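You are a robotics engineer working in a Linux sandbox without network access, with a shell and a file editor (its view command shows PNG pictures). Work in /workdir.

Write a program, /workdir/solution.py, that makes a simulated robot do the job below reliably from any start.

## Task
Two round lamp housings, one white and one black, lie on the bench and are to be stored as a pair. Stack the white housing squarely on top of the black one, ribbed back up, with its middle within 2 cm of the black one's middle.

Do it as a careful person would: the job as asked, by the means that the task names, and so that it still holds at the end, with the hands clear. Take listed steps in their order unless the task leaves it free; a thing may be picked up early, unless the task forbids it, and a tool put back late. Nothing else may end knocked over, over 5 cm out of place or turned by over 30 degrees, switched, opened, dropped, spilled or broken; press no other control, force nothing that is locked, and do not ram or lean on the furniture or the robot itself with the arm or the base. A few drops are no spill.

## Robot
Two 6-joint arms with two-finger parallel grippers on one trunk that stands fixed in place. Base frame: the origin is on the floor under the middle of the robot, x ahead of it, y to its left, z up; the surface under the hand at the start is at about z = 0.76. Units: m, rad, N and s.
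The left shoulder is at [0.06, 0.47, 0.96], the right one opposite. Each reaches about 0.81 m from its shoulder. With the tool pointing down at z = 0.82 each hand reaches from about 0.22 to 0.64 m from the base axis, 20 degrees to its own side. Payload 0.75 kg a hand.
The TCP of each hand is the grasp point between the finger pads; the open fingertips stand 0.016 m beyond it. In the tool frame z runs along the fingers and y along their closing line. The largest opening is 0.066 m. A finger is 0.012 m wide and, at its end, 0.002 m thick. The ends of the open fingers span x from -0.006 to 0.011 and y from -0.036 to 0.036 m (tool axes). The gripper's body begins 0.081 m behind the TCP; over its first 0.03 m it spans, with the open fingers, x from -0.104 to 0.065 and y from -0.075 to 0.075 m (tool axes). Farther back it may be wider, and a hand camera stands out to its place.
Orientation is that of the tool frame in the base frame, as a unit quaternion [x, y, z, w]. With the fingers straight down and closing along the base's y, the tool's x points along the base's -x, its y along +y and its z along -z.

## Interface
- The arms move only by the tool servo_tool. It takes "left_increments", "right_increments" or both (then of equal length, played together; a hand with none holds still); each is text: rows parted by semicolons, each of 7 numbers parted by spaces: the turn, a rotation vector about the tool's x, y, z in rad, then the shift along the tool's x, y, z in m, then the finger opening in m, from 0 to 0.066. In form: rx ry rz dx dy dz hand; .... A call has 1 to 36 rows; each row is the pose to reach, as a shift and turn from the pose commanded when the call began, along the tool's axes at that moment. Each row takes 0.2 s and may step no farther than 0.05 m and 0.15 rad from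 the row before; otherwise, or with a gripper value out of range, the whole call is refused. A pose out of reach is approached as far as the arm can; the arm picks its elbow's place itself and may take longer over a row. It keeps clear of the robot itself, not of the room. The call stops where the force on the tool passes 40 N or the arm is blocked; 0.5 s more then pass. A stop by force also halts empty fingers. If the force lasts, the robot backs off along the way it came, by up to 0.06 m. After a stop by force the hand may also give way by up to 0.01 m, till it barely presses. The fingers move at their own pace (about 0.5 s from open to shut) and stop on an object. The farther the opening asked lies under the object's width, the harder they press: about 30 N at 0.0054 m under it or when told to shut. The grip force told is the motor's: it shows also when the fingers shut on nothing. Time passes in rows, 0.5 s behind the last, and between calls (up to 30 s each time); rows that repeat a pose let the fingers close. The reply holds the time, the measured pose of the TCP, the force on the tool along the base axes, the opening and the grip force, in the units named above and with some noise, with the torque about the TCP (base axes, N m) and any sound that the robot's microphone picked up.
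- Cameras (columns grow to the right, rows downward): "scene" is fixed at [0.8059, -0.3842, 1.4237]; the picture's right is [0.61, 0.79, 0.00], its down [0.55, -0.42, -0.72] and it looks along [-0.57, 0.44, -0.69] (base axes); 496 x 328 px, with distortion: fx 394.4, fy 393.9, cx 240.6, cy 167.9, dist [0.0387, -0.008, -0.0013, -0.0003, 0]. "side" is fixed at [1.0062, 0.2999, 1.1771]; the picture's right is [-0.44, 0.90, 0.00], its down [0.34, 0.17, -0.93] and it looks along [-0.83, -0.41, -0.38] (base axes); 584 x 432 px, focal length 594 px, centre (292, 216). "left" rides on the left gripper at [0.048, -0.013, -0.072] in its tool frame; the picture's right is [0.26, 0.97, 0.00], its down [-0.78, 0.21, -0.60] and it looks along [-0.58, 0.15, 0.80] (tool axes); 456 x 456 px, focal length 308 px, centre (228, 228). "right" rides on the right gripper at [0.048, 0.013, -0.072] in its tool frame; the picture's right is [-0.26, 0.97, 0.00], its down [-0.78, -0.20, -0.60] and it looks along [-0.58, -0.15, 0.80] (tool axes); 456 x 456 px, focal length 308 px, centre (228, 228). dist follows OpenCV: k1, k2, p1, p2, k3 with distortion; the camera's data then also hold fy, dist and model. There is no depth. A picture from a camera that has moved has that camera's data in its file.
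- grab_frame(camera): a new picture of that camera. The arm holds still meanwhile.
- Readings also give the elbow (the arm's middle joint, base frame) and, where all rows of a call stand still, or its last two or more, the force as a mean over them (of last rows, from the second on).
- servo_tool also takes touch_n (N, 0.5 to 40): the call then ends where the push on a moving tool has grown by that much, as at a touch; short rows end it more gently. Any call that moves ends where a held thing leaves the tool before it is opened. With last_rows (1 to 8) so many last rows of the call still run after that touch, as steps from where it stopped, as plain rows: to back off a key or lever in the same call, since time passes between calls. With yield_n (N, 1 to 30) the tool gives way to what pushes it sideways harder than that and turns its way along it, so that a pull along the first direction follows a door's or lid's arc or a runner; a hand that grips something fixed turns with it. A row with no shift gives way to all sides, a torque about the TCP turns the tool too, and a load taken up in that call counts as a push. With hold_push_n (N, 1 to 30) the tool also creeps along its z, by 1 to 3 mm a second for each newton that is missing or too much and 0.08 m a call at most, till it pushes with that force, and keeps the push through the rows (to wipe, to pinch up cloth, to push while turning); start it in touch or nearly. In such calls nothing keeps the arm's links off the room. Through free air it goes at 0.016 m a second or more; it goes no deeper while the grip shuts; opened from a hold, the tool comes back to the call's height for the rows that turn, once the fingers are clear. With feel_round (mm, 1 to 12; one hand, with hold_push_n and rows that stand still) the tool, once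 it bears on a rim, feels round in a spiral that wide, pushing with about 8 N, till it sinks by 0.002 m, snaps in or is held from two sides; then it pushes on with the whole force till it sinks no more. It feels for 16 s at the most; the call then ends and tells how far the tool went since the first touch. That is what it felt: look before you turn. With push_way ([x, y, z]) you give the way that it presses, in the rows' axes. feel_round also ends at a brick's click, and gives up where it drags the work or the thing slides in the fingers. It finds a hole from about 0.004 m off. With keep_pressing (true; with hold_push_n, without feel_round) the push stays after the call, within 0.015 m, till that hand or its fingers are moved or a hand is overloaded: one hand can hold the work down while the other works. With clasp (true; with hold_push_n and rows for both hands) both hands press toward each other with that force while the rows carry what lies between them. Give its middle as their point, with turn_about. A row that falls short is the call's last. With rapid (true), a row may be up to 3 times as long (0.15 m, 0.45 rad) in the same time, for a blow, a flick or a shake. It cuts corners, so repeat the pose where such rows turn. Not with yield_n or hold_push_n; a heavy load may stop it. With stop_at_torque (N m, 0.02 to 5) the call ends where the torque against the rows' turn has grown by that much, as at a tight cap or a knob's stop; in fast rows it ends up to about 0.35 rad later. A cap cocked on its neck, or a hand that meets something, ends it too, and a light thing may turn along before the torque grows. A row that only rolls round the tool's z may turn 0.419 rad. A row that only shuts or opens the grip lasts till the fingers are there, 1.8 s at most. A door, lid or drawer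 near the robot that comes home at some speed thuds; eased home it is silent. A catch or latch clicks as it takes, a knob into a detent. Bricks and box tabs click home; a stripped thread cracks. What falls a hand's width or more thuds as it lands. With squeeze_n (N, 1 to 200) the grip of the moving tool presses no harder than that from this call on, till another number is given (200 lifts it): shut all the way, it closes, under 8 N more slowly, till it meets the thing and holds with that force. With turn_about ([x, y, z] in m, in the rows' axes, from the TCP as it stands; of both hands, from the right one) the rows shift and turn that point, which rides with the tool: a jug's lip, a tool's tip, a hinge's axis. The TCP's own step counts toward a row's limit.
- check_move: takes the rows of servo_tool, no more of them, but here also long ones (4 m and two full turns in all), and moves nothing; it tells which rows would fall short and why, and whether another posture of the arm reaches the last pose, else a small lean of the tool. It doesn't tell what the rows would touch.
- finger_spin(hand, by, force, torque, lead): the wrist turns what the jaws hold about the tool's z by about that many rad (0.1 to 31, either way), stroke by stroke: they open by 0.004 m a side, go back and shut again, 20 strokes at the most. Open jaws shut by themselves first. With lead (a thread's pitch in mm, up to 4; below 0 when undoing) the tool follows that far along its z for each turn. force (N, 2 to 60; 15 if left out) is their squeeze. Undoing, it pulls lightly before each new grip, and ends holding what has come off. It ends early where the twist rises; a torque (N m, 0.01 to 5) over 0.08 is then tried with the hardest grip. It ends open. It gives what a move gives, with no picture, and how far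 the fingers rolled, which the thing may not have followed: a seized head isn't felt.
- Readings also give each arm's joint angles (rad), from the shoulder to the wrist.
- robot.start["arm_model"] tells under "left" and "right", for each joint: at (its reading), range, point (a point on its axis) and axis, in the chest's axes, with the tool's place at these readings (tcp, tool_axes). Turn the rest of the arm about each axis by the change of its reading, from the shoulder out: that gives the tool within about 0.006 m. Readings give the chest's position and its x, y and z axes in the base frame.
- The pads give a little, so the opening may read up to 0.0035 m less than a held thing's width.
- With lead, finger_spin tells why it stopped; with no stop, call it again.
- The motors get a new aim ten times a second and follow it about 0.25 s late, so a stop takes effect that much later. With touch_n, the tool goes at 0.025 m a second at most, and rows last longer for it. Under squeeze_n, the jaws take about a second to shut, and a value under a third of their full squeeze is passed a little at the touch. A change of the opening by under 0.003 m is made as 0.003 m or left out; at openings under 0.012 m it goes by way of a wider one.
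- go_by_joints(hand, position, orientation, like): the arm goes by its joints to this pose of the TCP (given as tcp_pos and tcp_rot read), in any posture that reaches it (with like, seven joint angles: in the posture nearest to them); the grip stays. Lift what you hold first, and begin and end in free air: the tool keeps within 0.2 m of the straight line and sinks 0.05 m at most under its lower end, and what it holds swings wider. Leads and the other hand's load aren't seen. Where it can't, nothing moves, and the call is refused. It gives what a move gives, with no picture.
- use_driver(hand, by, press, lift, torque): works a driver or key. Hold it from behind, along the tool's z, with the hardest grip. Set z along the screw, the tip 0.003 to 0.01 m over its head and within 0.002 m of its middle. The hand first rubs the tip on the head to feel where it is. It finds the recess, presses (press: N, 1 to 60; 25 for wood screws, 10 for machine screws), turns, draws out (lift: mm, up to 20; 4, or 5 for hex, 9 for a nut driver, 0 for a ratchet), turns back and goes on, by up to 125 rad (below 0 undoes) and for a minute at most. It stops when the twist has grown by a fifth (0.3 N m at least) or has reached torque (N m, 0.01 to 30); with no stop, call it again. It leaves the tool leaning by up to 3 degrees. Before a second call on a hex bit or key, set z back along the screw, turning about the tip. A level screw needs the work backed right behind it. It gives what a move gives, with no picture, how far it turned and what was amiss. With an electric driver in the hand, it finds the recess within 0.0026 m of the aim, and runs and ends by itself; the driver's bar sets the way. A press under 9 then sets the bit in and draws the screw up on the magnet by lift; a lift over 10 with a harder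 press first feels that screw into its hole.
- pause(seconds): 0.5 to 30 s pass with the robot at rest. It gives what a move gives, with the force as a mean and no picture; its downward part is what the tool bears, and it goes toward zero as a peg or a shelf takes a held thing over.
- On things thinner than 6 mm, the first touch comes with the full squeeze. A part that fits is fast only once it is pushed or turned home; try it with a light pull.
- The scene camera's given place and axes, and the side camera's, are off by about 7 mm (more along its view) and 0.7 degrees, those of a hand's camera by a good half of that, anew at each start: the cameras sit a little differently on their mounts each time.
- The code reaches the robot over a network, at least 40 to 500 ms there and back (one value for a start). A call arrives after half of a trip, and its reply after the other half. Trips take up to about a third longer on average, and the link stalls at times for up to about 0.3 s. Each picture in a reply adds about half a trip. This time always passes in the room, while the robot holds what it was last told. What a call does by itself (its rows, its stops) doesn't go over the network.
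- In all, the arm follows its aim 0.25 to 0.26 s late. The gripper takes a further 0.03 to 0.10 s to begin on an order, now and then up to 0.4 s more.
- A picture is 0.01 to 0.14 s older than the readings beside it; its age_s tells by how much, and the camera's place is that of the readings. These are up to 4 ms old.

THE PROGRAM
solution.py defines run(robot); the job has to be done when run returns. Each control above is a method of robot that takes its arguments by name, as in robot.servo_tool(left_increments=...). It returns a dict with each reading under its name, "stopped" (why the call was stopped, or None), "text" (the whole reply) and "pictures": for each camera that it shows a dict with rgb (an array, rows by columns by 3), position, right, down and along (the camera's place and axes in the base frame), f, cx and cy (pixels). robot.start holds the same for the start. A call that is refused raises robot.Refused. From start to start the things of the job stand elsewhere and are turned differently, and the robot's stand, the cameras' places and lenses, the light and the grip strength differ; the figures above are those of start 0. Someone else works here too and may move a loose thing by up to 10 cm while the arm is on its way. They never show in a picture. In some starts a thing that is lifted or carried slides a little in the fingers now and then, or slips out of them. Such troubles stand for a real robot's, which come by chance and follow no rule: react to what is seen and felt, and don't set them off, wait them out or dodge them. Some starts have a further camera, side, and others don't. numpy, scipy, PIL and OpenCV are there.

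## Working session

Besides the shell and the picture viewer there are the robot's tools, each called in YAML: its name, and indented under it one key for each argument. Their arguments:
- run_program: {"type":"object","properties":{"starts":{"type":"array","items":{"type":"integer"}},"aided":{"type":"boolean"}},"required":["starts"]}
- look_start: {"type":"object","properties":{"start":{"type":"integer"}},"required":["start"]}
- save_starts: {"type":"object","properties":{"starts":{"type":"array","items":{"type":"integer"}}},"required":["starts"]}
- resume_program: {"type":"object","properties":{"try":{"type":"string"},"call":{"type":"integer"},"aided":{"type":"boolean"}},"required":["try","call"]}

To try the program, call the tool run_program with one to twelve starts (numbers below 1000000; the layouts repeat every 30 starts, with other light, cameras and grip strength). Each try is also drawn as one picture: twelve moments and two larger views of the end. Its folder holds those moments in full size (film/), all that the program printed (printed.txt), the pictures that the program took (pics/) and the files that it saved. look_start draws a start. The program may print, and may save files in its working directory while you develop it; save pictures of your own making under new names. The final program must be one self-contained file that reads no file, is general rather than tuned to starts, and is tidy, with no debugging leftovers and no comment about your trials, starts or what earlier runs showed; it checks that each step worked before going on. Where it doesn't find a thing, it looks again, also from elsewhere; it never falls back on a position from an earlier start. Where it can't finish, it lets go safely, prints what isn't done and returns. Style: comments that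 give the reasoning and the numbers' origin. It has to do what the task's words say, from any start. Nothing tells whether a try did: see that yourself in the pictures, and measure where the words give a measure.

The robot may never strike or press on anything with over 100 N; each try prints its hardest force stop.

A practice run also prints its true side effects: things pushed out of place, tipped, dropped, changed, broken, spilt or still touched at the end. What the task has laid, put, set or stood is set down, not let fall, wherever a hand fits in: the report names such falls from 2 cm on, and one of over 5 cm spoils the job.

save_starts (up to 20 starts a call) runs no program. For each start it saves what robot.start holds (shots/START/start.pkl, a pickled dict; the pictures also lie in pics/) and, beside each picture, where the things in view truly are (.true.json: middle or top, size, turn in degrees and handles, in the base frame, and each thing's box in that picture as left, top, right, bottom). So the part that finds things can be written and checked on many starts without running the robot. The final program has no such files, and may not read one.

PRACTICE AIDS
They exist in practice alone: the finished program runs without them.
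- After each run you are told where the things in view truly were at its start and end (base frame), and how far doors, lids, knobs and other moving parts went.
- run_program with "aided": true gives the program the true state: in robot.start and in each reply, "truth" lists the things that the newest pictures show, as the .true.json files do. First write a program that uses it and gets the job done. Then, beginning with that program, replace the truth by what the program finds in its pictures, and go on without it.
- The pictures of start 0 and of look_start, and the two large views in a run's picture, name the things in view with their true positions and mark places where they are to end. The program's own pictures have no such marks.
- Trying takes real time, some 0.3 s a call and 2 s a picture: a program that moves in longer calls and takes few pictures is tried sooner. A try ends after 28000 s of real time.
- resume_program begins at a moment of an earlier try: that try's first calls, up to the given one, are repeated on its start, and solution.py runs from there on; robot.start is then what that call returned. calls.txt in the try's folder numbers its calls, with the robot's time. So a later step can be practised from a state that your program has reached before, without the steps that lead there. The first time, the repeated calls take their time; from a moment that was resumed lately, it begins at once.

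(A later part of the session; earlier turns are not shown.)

View /workdir/dev/m214.png

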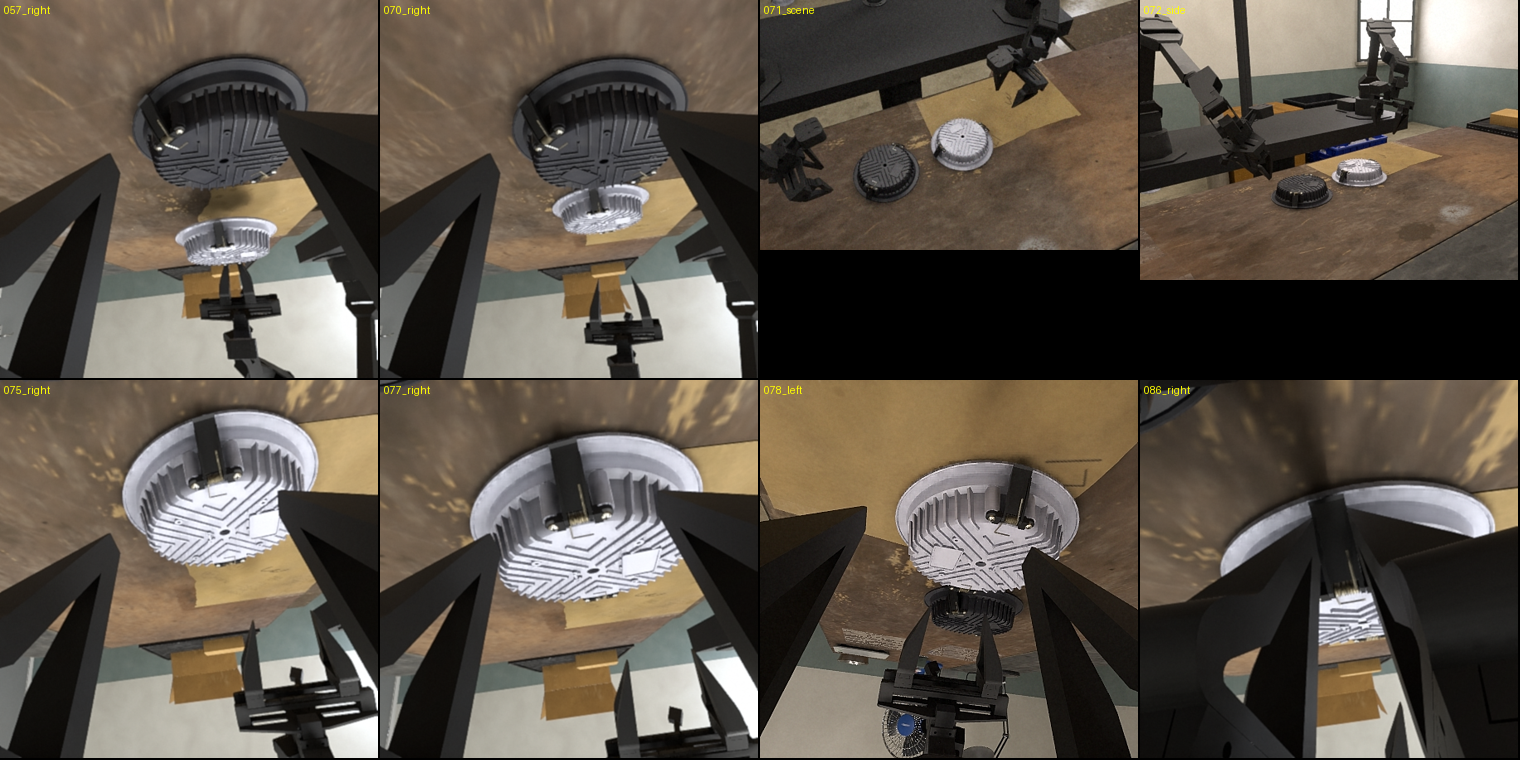

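run_program:
  starts: [300,301,306,312,316,317,318,319,320,321]

```text
start 300: the program ran to its end; ended at 100 s after 74 calls; force stops 0; side effects: none; picture: runs/030_start300/film.png
truly, at the start (base frame, m): downlight housing middle [0.468, 0.122, 0.781], turned 140.0 degrees; downlight housing middle [0.38, -0.169, 0.78], turned 100.0 degrees; spring clip middle [0.393, -0.247, 0.783], turned to -0.0 degrees (shut 0.0, open 145.0); spring clip middle [0.367, -0.091, 0.783], turned to -0.0 degrees (shut 0.0, open 145.0); spring clip middle [0.408, 0.173, 0.785], turned to -0.0 degrees (shut 0.0, open 145.0); spring clip middle [0.529, 0.071, 0.783], turned to -0.0 degrees (shut 0.0, open 145.0)
truly, at the end (base frame, m): downlight housing middle [0.381, -0.169, 0.819], turned 117.0 degrees; downlight housing middle [0.38, -0.169, 0.78], turned 100.0 degrees; spring clip middle [0.345, -0.098, 0.822], turned to -0.0 degrees (shut 0.0, open 145.0); spring clip middle [0.416, -0.24, 0.822], turned to -0.0 degrees (shut 0.0, open 145.0); spring clip middle [0.367, -0.091, 0.783], turned to -0.0 degrees (shut 0.0, open 145.0); spring clip middle [0.393, -0.247, 0.783], turned to -0.0 degrees (shut 0.0, open 145.0)
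truly, parts that move: spring clip turns from 0 (shut) to 145 (open) degrees: -0 at the start, -0 to -0 on the way, -0 at the end; spring clip turns from 0 (shut) to 145 (open) degrees: -0 at the start, -0 to -0 on the way, -0 at the end; spring clip turns from 0 (shut) to 145 (open) degrees: -0 at the start, -0 to -0 on the way, -0 at the end; spring clip turns from 0 (shut) to 145 (open) degrees: -0 at the start, -0 to -0 on the way, -0 at the end; spring clip turns from 0 (shut) to 145 (open) degrees: -0 at the start, -0 to -0 on the way, -0 at the end; spring clip turns from 0 (shut) to 145 (open) degrees: -0 at the start, -0 to -0 on the way, -0 at the end; spring clip turns from 0 (shut) to 145 (open) degrees: 1.1 at the start, 1.1 to 1.1 on the way, 1.1 at the end; spring clip turns from 0 (shut) to 145 (open) degrees: -0 at the start, -0 to -0 on the way, -0 at the end
The left hand carries the white housing onto the black one.
Done: the white housing lies on the black one, 1 mm off its middle and 1 degrees off level.

start 301: the program ran to its end; ended at 104 s after 70 calls; force stops 0; side effects: none; picture: runs/030_start301/film.png
truly, at the start (base frame, m): downlight housing middle [0.518, 0.172, 0.781], turned 140.0 degrees; downlight housing middle [0.352, -0.109, 0.78], turned 3.0 degrees; spring clip middle [0.458, 0.223, 0.785], turned to -0.0 degrees (shut 0.0, open 145.0); spring clip middle [0.273, -0.113, 0.783], turned to -0.0 degrees (shut 0.0, open 145.0); spring clip middle [0.431, -0.105, 0.783], turned to -0.0 degrees (shut 0.0, open 145.0); spring clip middle [0.579, 0.121, 0.783], turned to -0.0 degrees (shut 0.0, open 145.0)
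truly, at the end (base frame, m): downlight housing middle [0.351, -0.109, 0.819], turned 140.0 degrees; downlight housing middle [0.351, -0.109, 0.78], turned 3.0 degrees; spring clip middle [0.29, -0.059, 0.822], turned to -0.0 degrees (shut 0.0, open 145.0); spring clip middle [0.413, -0.16, 0.822], turned to -0.0 degrees (shut 0.0, open 145.0); spring clip middle [0.272, -0.113, 0.783], turned to -0.0 degrees (shut 0.0, open 145.0); spring clip middle [0.43, -0.104, 0.783], turned to -0.0 degrees (shut 0.0, open 145.0)
truly, parts that move: spring clip turns from 0 (shut) to 145 (open) degrees: -0 at the start, -0 to -0 on the way, -0 at the end; spring clip turns from 0 (shut) to 145 (open) degrees: -0 at the start, -0 to -0 on the way, -0 at the end; spring clip turns from 0 (shut) to 145 (open) degrees: -0 at the start, -0 to -0 on the way, -0 at the end; spring clip turns from 0 (shut) to 145 (open) degrees: -0 at the start, -0 to -0 on the way, -0 at the end; spring clip turns from 0 (shut) to 145 (open) degrees: -0 at the start, -0 to -0 on the way, -0 at the end; spring clip turns from 0 (shut) to 145 (open) degrees: -0 at the start, -0 to -0 on the way, -0 at the end; spring clip turns from 0 (shut) to 145 (open) degrees: -0 at the start, -0 to -0 on the way, -0 at the end; spring clip turns from 0 (shut) to 145 (open) degrees: 0.9 at the start, 0.9 to 0.9 on the way, 0.9 at the end
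The left hand carries the white housing onto the black one.
Done: the white housing lies on the black one, 0 mm off its middle and 0 degrees off level.

start 306: the program ran to its end; ended at 397 s after 321 calls; force stops 0; side effects: none; picture: runs/030_start306/film.png
truly, at the start (base frame, m): downlight housing middle [0.468, 0.322, 0.781], turned 140.0 degrees; downlight housing middle [0.399, -0.067, 0.78], turned 74.0 degrees; spring clip middle [0.42, 0.009, 0.783], turned to -0.0 degrees (shut 0.0, open 145.0); spring clip middle [0.378, -0.143, 0.783], turned to -0.0 degrees (shut 0.0, open 145.0); spring clip middle [0.408, 0.373, 0.785], turned to -0.0 degrees (shut 0.0, open 145.0); spring clip middle [0.529, 0.271, 0.783], turned to -0.0 degrees (shut 0.0, open 145.0)
truly, at the end (base frame, m): downlight housing middle [0.485, -0.104, 0.819], turned 91.0 degrees; downlight housing middle [0.485, -0.104, 0.78], turned 75.0 degrees; spring clip middle [0.486, -0.183, 0.822], turned to -0.0 degrees (shut 0.0, open 145.0); spring clip middle [0.483, -0.025, 0.822], turned to -0.0 degrees (shut 0.0, open 145.0); spring clip middle [0.464, -0.181, 0.783], turned to -0.0 degrees (shut 0.0, open 145.0); spring clip middle [0.506, -0.028, 0.783], turned to -0.0 degrees (shut 0.0, open 145.0); polybag middle [0.375, -0.546, 0.76]; polybag middle [0.68, -0.526, 0.76]
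truly, parts that move: spring clip turns from 0 (shut) to 145 (open) degrees: -0 at the start, -0 to -0 on the way, -0 at the end; spring clip turns from 0 (shut) to 145 (open) degrees: -0 at the start, -0 to -0 on the way, -0 at the end; spring clip turns from 0 (shut) to 145 (open) degrees: -0 at the start, -0 to -0 on the way, -0 at the end; spring clip turns from 0 (shut) to 145 (open) degrees: -0 at the start, -0 to -0 on the way, -0 at the end; spring clip turns from 0 (shut) to 145 (open) degrees: -0 at the start, -0 to -0 on the way, -0 at the end; spring clip turns from 0 (shut) to 145 (open) degrees: -0 at the start, -0 to -0 on the way, -0 at the end; spring clip turns from 0 (shut) to 145 (open) degrees: -0 at the start, -0 to -0 on the way, -0 at the end; spring clip turns from 0 (shut) to 145 (open) degrees: -0 at the start, -0 to -0 on the way, -0 at the end
The left hand carries the white housing onto the black one.
Looking again, as a move did not run to its end: stopped in row 7 (left hand): the held thing left the tool; the commanded pose is now the measured one.
The left hand carries the white housing onto the black one.
Looking again, as the black housing is not where it was.
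The left hand carries the white housing onto the black one.
Seating it again, as it lies on the black one 6 mm off its middle and 3 degrees off level.
The right hand carries the white housing onto the black one.
Seating it again, as it lies on the black one 6 mm off its middle and 4 degrees off level.
The right hand carries the white housing onto the black one.
Seating it again, as it lies on the black one 6 mm off its middle and 3 degrees off level.
The right hand carries the white housing onto the black one.
Done: the white housing lies on the black one, 0 mm off its middle and 0 degrees off level.

start 312: the program ran to its end; ended at 165 s after 116 calls; force stops 0; side effects: none; picture: runs/030_start312/film.png
truly, at the start (base frame, m): downlight housing middle [0.518, 0.172, 0.781], turned 140.0 degrees; downlight housing middle [0.451, -0.13, 0.78], turned -77.0 degrees; spring clip middle [0.469, -0.207, 0.783], turned to -0.0 degrees (shut 0.0, open 145.0); spring clip middle [0.433, -0.053, 0.783], turned to -0.0 degrees (shut 0.0, open 145.0); spring clip middle [0.579, 0.121, 0.783], turned to -0.0 degrees (shut 0.0, open 145.0)
truly, at the end (base frame, m): downlight housing middle [0.451, -0.13, 0.819], turned 98.0 degrees; downlight housing middle [0.451, -0.13, 0.78], turned -77.0 degrees; spring clip middle [0.44, -0.052, 0.822], turned to -0.0 degrees (shut 0.0, open 145.0); spring clip middle [0.462, -0.208, 0.822], turned to -0.0 degrees (shut 0.0, open 145.0); spring clip middle [0.433, -0.053, 0.783], turned to -0.0 degrees (shut 0.0, open 145.0); spring clip middle [0.469, -0.207, 0.783], turned to -0.0 degrees (shut 0.0, open 145.0); polybag middle [0.425, -0.696, 0.76]
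truly, parts that move: spring clip turns from 0 (shut) to 145 (open) degrees: -0 at the start, -0 to -0 on the way, -0 at the end; spring clip turns from 0 (shut) to 145 (open) degrees: -0 at the start, -0 to -0 on the way, -0 at the end; spring clip turns from 0 (shut) to 145 (open) degrees: -0 at the start, -0 to -0 on the way, -0 at the end; spring clip turns from 0 (shut) to 145 (open) degrees: -0 at the start, -0 to -0 on the way, -0 at the end; spring clip turns from 0 (shut) to 145 (open) degrees: -0 at the start, -0 to -0 on the way, -0 at the end; spring clip turns from 0 (shut) to 145 (open) degrees: -0 at the start, -0 to -0 on the way, -0 at the end; spring clip turns from 0 (shut) to 145 (open) degrees: 0.8 at the start, 0.8 to 0.8 on the way, 0.8 at the end; spring clip turns from 0 (shut) to 145 (open) degrees: -0 at the start, -0 to -0 on the way, -0 at the end
The left hand carries the white housing beside the black one.
The left hand carries the white housing onto the black one.
Done: the white housing lies on the black one, 0 mm off its middle and 1 degrees off level.

start 316: the program ran to its end; ended at 106 s after 79 calls; force stops 0; side effects: none; picture: runs/030_start316/film.png
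truly, at the start (base frame, m): downlight housing middle [0.468, 0.422, 0.781], turned 140.0 degrees; downlight housing middle [0.364, -0.166, 0.78], turned -145.0 degrees; spring clip middle [0.529, 0.371, 0.783], turned to -0.0 degrees (shut 0.0, open 145.0); spring clip middle [0.408, 0.473, 0.785], turned to -0.0 degrees (shut 0.0, open 145.0); spring clip middle [0.429, -0.12, 0.783], turned to -0.0 degrees (shut 0.0, open 145.0); spring clip middle [0.299, -0.212, 0.783], turned to -0.0 degrees (shut 0.0, open 145.0)
truly, at the end (base frame, m): downlight housing middle [0.364, -0.166, 0.819], turned 133.0 degrees; downlight housing middle [0.364, -0.166, 0.78], turned -145.0 degrees; spring clip middle [0.31, -0.108, 0.822], turned to -0.0 degrees (shut 0.0, open 145.0); spring clip middle [0.418, -0.224, 0.822], turned to -0.0 degrees (shut 0.0, open 145.0); spring clip middle [0.299, -0.212, 0.783], turned to -0.0 degrees (shut 0.0, open 145.0); spring clip middle [0.429, -0.12, 0.783], turned to -0.0 degrees (shut 0.0, open 145.0); polybag middle [0.375, -0.446, 0.76]; polybag middle [0.68, -0.426, 0.76]; count key middle [0.576, -0.645, 0.818], slid to -0.0 (shut 0.0, open 0.007); clear key middle [0.576, -0.679, 0.818], slid to -0.0 (shut 0.0, open 0.007)
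truly, parts that move: spring clip turns from 0 (shut) to 145 (open) degrees: -0 at the start, -0 to -0 on the way, -0 at the end; spring clip turns from 0 (shut) to 145 (open) degrees: -0 at the start, -0 to -0 on the way, -0 at the end; spring clip turns from 0 (shut) to 145 (open) degrees: -0 at the start, -0 to -0 on the way, -0 at the end; spring clip turns from 0 (shut) to 145 (open) degrees: -0 at the start, -0 to -0 on the way, -0 at the end; spring clip turns from 0 (shut) to 145 (open) degrees: -0 at the start, -0 to -0 on the way, -0 at the end; spring clip turns from 0 (shut) to 145 (open) degrees: 0.3 at the start, 0.3 to 0.3 on the way, 0.3 at the end; spring clip turns from 0 (shut) to 145 (open) degrees: -0 at the start, -0 to -0 on the way, -0 at the end; spring clip turns from 0 (shut) to 145 (open) degrees: -0 at the start, -0 to -0 on the way, -0 at the end
The left hand carries the white housing onto the black one.
Done: the white housing lies on the black one, 0 mm off its middle and 0 degrees off level.

start 317: the program ran to its end; ended at 133 s after 93 calls; force stops 0; side effects: none; picture: runs/030_start317/film.png
truly, at the start (base frame, m): downlight housing middle [0.468, 0.422, 0.781], turned 140.0 degrees; downlight housing middle [0.331, -0.067, 0.78], turned 179.0 degrees; spring clip middle [0.252, -0.066, 0.783], turned to -0.0 degrees (shut 0.0, open 145.0); spring clip middle [0.41, -0.068, 0.783], turned to -0.0 degrees (shut 0.0, open 145.0); spring clip middle [0.408, 0.473, 0.785], turned to -0.0 degrees (shut 0.0, open 145.0); spring clip middle [0.529, 0.371, 0.783], turned to -0.0 degrees (shut 0.0, open 145.0)
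truly, at the end (base frame, m): downlight housing middle [0.331, -0.067, 0.819], turned 88.0 degrees; downlight housing middle [0.331, -0.067, 0.78], turned 179.0 degrees; spring clip middle [0.334, 0.013, 0.822], turned to -0.0 degrees (shut 0.0, open 145.0); spring clip middle [0.328, -0.146, 0.822], turned to -0.0 degrees (shut 0.0, open 145.0); spring clip middle [0.41, -0.068, 0.783], turned to -0.0 degrees (shut 0.0, open 145.0); polybag middle [0.375, -0.446, 0.76]; polybag middle [0.68, -0.426, 0.76]
truly, parts that move: spring clip turns from 0 (shut) to 145 (open) degrees: -0 at the start, -0 to -0 on the way, -0 at the end; spring clip turns from 0 (shut) to 145 (open) degrees: -0 at the start, -0 to -0 on the way, -0 at the end; spring clip turns from 0 (shut) to 145 (open) degrees: -0 at the start, -0 to -0 on the way, -0 at the end; spring clip turns from 0 (shut) to 145 (open) degrees: -0 at the start, -0 to -0 on the way, -0 at the end; spring clip turns from 0 (shut) to 145 (open) degrees: -0 at the start, -0 to -0 on the way, -0 at the end; spring clip turns from 0 (shut) to 145 (open) degrees: 0 at the start, 0 to 0 on the way, 0 at the end; spring clip turns from 0 (shut) to 145 (open) degrees: 0.3 at the start, 0.3 to 0.3 on the way, 0.3 at the end; spring clip turns from 0 (shut) to 145 (open) degrees: -0 at the start, -0 to -0 on the way, -0 at the end
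The left hand carries the white housing onto the black one.
Done: the white housing lies on the black one, 1 mm off its middle and 1 degrees off level.

start 318: the program ran to its end; ended at 136 s after 94 calls; force stops 0; side effects: none; picture: runs/030_start318/film.png
truly, at the start (base frame, m): downlight housing middle [0.468, 0.322, 0.781], turned 140.0 degrees; downlight housing middle [0.404, -0.082, 0.78], turned 14.0 degrees; spring clip middle [0.327, -0.101, 0.783], turned to -0.0 degrees (shut 0.0, open 145.0); spring clip middle [0.408, 0.373, 0.785], turned to -0.0 degrees (shut 0.0, open 145.0); spring clip middle [0.481, -0.063, 0.783], turned to -0.0 degrees (shut 0.0, open 145.0); spring clip middle [0.529, 0.271, 0.783], turned to -0.0 degrees (shut 0.0, open 145.0)
truly, at the end (base frame, m): downlight housing middle [0.404, -0.082, 0.819], turned 137.0 degrees; downlight housing middle [0.404, -0.082, 0.78], turned 14.0 degrees; spring clip middle [0.346, -0.027, 0.822], turned to -0.0 degrees (shut 0.0, open 145.0); spring clip middle [0.461, -0.136, 0.822], turned to -0.0 degrees (shut 0.0, open 145.0); spring clip middle [0.327, -0.101, 0.783], turned to -0.0 degrees (shut 0.0, open 145.0); spring clip middle [0.481, -0.063, 0.783], turned to -0.0 degrees (shut 0.0, open 145.0); polybag middle [0.68, -0.526, 0.76]
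truly, parts that move: spring clip turns from 0 (shut) to 145 (open) degrees: -0 at the start, -0 to -0 on the way, -0 at the end; spring clip turns from 0 (shut) to 145 (open) degrees: -0 at the start, -0 to -0 on the way, -0 at the end; spring clip turns from 0 (shut) to 145 (open) degrees: -0 at the start, -0 to -0 on the way, -0 at the end; spring clip turns from 0 (shut) to 145 (open) degrees: -0 at the start, -0 to -0 on the way, -0 at the end; spring clip turns from 0 (shut) to 145 (open) degrees: -0 at the start, -0 to -0 on the way, -0 at the end; spring clip turns from 0 (shut) to 145 (open) degrees: 0.1 at the start, 0.1 to 0.1 on the way, 0.1 at the end; spring clip turns from 0 (shut) to 145 (open) degrees: -0 at the start, -0 to -0 on the way, -0 at the end; spring clip turns from 0 (shut) to 145 (open) degrees: 0.3 at the start, 0.3 to 0.3 on the way, 0.3 at the end
The left hand carries the white housing onto the black one.
Done: the white housing lies on the black one, 1 mm off its middle and 1 degrees off level.

start 319: the program ran to its end; ended at 127 s after 83 calls; force stops 0; side effects: none; picture: runs/030_start319/film.png
truly, at the start (base frame, m): downlight housing middle [0.468, 0.222, 0.781], turned 140.0 degrees; downlight housing middle [0.412, -0.098, 0.78], turned -177.0 degrees; spring clip middle [0.333, -0.103, 0.783], turned to -0.0 degrees (shut 0.0, open 145.0); spring clip middle [0.408, 0.273, 0.785], turned to -0.0 degrees (shut 0.0, open 145.0); spring clip middle [0.491, -0.093, 0.783], turned to -0.0 degrees (shut 0.0, open 145.0); spring clip middle [0.529, 0.171, 0.783], turned to -0.0 degrees (shut 0.0, open 145.0)
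truly, at the end (base frame, m): downlight housing middle [0.412, -0.099, 0.819], turned 116.0 degrees; downlight housing middle [0.412, -0.098, 0.78], turned -177.0 degrees; spring clip middle [0.377, -0.027, 0.822], turned to -0.0 degrees (shut 0.0, open 145.0); spring clip middle [0.447, -0.17, 0.822], turned to -0.0 degrees (shut 0.0, open 145.0); spring clip middle [0.333, -0.103, 0.783], turned to -0.0 degrees (shut 0.0, open 145.0); spring clip middle [0.491, -0.093, 0.783], turned to -0.0 degrees (shut 0.0, open 145.0)
truly, parts that move: spring clip turns from 0 (shut) to 145 (open) degrees: -0 at the start, -0 to -0 on the way, -0 at the end; spring clip turns from 0 (shut) to 145 (open) degrees: -0 at the start, -0 to -0 on the way, -0 at the end; spring clip turns from 0 (shut) to 145 (open) degrees: -0 at the start, -0 to -0 on the way, -0 at the end; spring clip turns from 0 (shut) to 145 (open) degrees: -0 at the start, -0 to -0 on the way, -0 at the end; spring clip turns from 0 (shut) to 145 (open) degrees: -0 at the start, -0 to -0 on the way, -0 at the end; spring clip turns from 0 (shut) to 145 (open) degrees: -0 at the start, -0 to -0 on the way, -0 at the end; spring clip turns from 0 (shut) to 145 (open) degrees: -0 at the start, -0 to -0 on the way, -0 at the end; spring clip turns from 0 (shut) to 145 (open) degrees: -0 at the start, -0 to -0 on the way, -0 at the end
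The left hand carries the white housing onto the black one.
Done: the white housing lies on the black one, 0 mm off its middle and 0 degrees off level.

start 320: the program ran to its end; ended at 170 s after 98 calls; force stops 0; side effects: none; picture: runs/030_start320/film.png
truly, at the start (base frame, m): downlight housing middle [0.568, 0.222, 0.781], turned 140.0 degrees; downlight housing middle [0.437, -0.167, 0.78], turned 120.0 degrees; spring clip middle [0.398, -0.098, 0.783], turned to -0.0 degrees (shut 0.0, open 145.0); spring clip middle [0.476, -0.236, 0.783], turned to -0.0 degrees (shut 0.0, open 145.0); spring clip middle [0.508, 0.273, 0.785], turned to -0.0 degrees (shut 0.0, open 145.0); spring clip middle [0.629, 0.171, 0.783], turned to -0.0 degrees (shut 0.0, open 145.0)
truly, at the end (base frame, m): downlight housing middle [0.437, -0.167, 0.819], turned 120.0 degrees; downlight housing middle [0.437, -0.167, 0.78], turned 120.0 degrees; spring clip middle [0.398, -0.098, 0.822], turned to -0.0 degrees (shut 0.0, open 145.0); spring clip middle [0.476, -0.236, 0.822], turned to -0.0 degrees (shut 0.0, open 145.0); spring clip middle [0.398, -0.098, 0.783], turned to -0.0 degrees (shut 0.0, open 145.0); spring clip middle [0.476, -0.236, 0.783], turned to -0.0 degrees (shut 0.0, open 145.0); polybag middle [0.475, -0.646, 0.76]; polybag middle [0.78, -0.626, 0.76]
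truly, parts that move: spring clip turns from 0 (shut) to 145 (open) degrees: -0 at the start, -0 to -0 on the way, -0 at the end; spring clip turns from 0 (shut) to 145 (open) degrees: -0 at the start, -0 to -0 on the way, -0 at the end; spring clip turns from 0 (shut) to 145 (open) degrees: -0 at the start, -0 to -0 on the way, -0 at the end; spring clip turns from 0 (shut) to 145 (open) degrees: -0 at the start, -0 to -0 on the way, -0 at the end; spring clip turns from 0 (shut) to 145 (open) degrees: -0 at the start, -0 to -0 on the way, -0 at the end; spring clip turns from 0 (shut) to 145 (open) degrees: -0 at the start, -0 to -0 on the way, -0 at the end; spring clip turns from 0 (shut) to 145 (open) degrees: -0 at the start, -0 to -0 on the way, -0 at the end; spring clip turns from 0 (shut) to 145 (open) degrees: 1 at the start, 1 to 1 on the way, 1 at the end
The left hand carries the white housing onto the black one.
Done: the white housing lies on the black one, 0 mm off its middle and 0 degrees off level.

start 321: the program ran to its end; ended at 181 s after 108 calls; force stops 0; side effects: none; picture: runs/030_start321/film.png
truly, at the start (base frame, m): downlight housing middle [0.518, 0.172, 0.781], turned 140.0 degrees; downlight housing middle [0.452, -0.157, 0.78], turned 17.0 degrees; spring clip middle [0.458, 0.223, 0.785], turned to -0.0 degrees (shut 0.0, open 145.0); spring clip middle [0.376, -0.181, 0.783], turned to -0.0 degrees (shut 0.0, open 145.0); spring clip middle [0.528, -0.133, 0.783], turned to -0.0 degrees (shut 0.0, open 145.0); spring clip middle [0.579, 0.121, 0.783], turned to -0.0 degrees (shut 0.0, open 145.0)
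truly, at the end (base frame, m): downlight housing middle [0.452, -0.157, 0.819], turned 110.0 degrees; downlight housing middle [0.452, -0.157, 0.78], turned 17.0 degrees; spring clip middle [0.479, -0.232, 0.822], turned to -0.0 degrees (shut 0.0, open 145.0); spring clip middle [0.425, -0.083, 0.822], turned to -0.0 degrees (shut 0.0, open 145.0); spring clip middle [0.528, -0.133, 0.783], turned to -0.0 degrees (shut 0.0, open 145.0); spring clip middle [0.376, -0.181, 0.783], turned to -0.0 degrees (shut 0.0, open 145.0); polybag middle [0.425, -0.696, 0.76]; polybag middle [0.73, -0.676, 0.76]
truly, parts that move: spring clip turns from 0 (shut) to 145 (open) degrees: -0 at the start, -0 to -0 on the way, -0 at the end; spring clip turns from 0 (shut) to 145 (open) degrees: -0 at the start, -0 to -0 on the way, -0 at the end; spring clip turns from 0 (shut) to 145 (open) degrees: -0 at the start, -0 to -0 on the way, -0 at the end; spring clip turns from 0 (shut) to 145 (open) degrees: -0 at the start, -0 to -0 on the way, -0 at the end; spring clip turns from 0 (shut) to 145 (open) degrees: -0 at the start, -0 to -0 on the way, -0 at the end; spring clip turns from 0 (shut) to 145 (open) degrees: -0 at the start, -0 to -0 on the way, -0 at the end; spring clip turns from 0 (shut) to 145 (open) degrees: -0 at the start, -0 to -0 on the way, -0 at the end; spring clip turns from 0 (shut) to 145 (open) degrees: -0 at the start, -0 to -0 on the way, -0 at the end
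The left hand carries the white housing beside the black one.
The left hand carries the white housing onto the black one.
Done: the white housing lies on the black one, 0 mm off its middle and 0 degrees off level.
```

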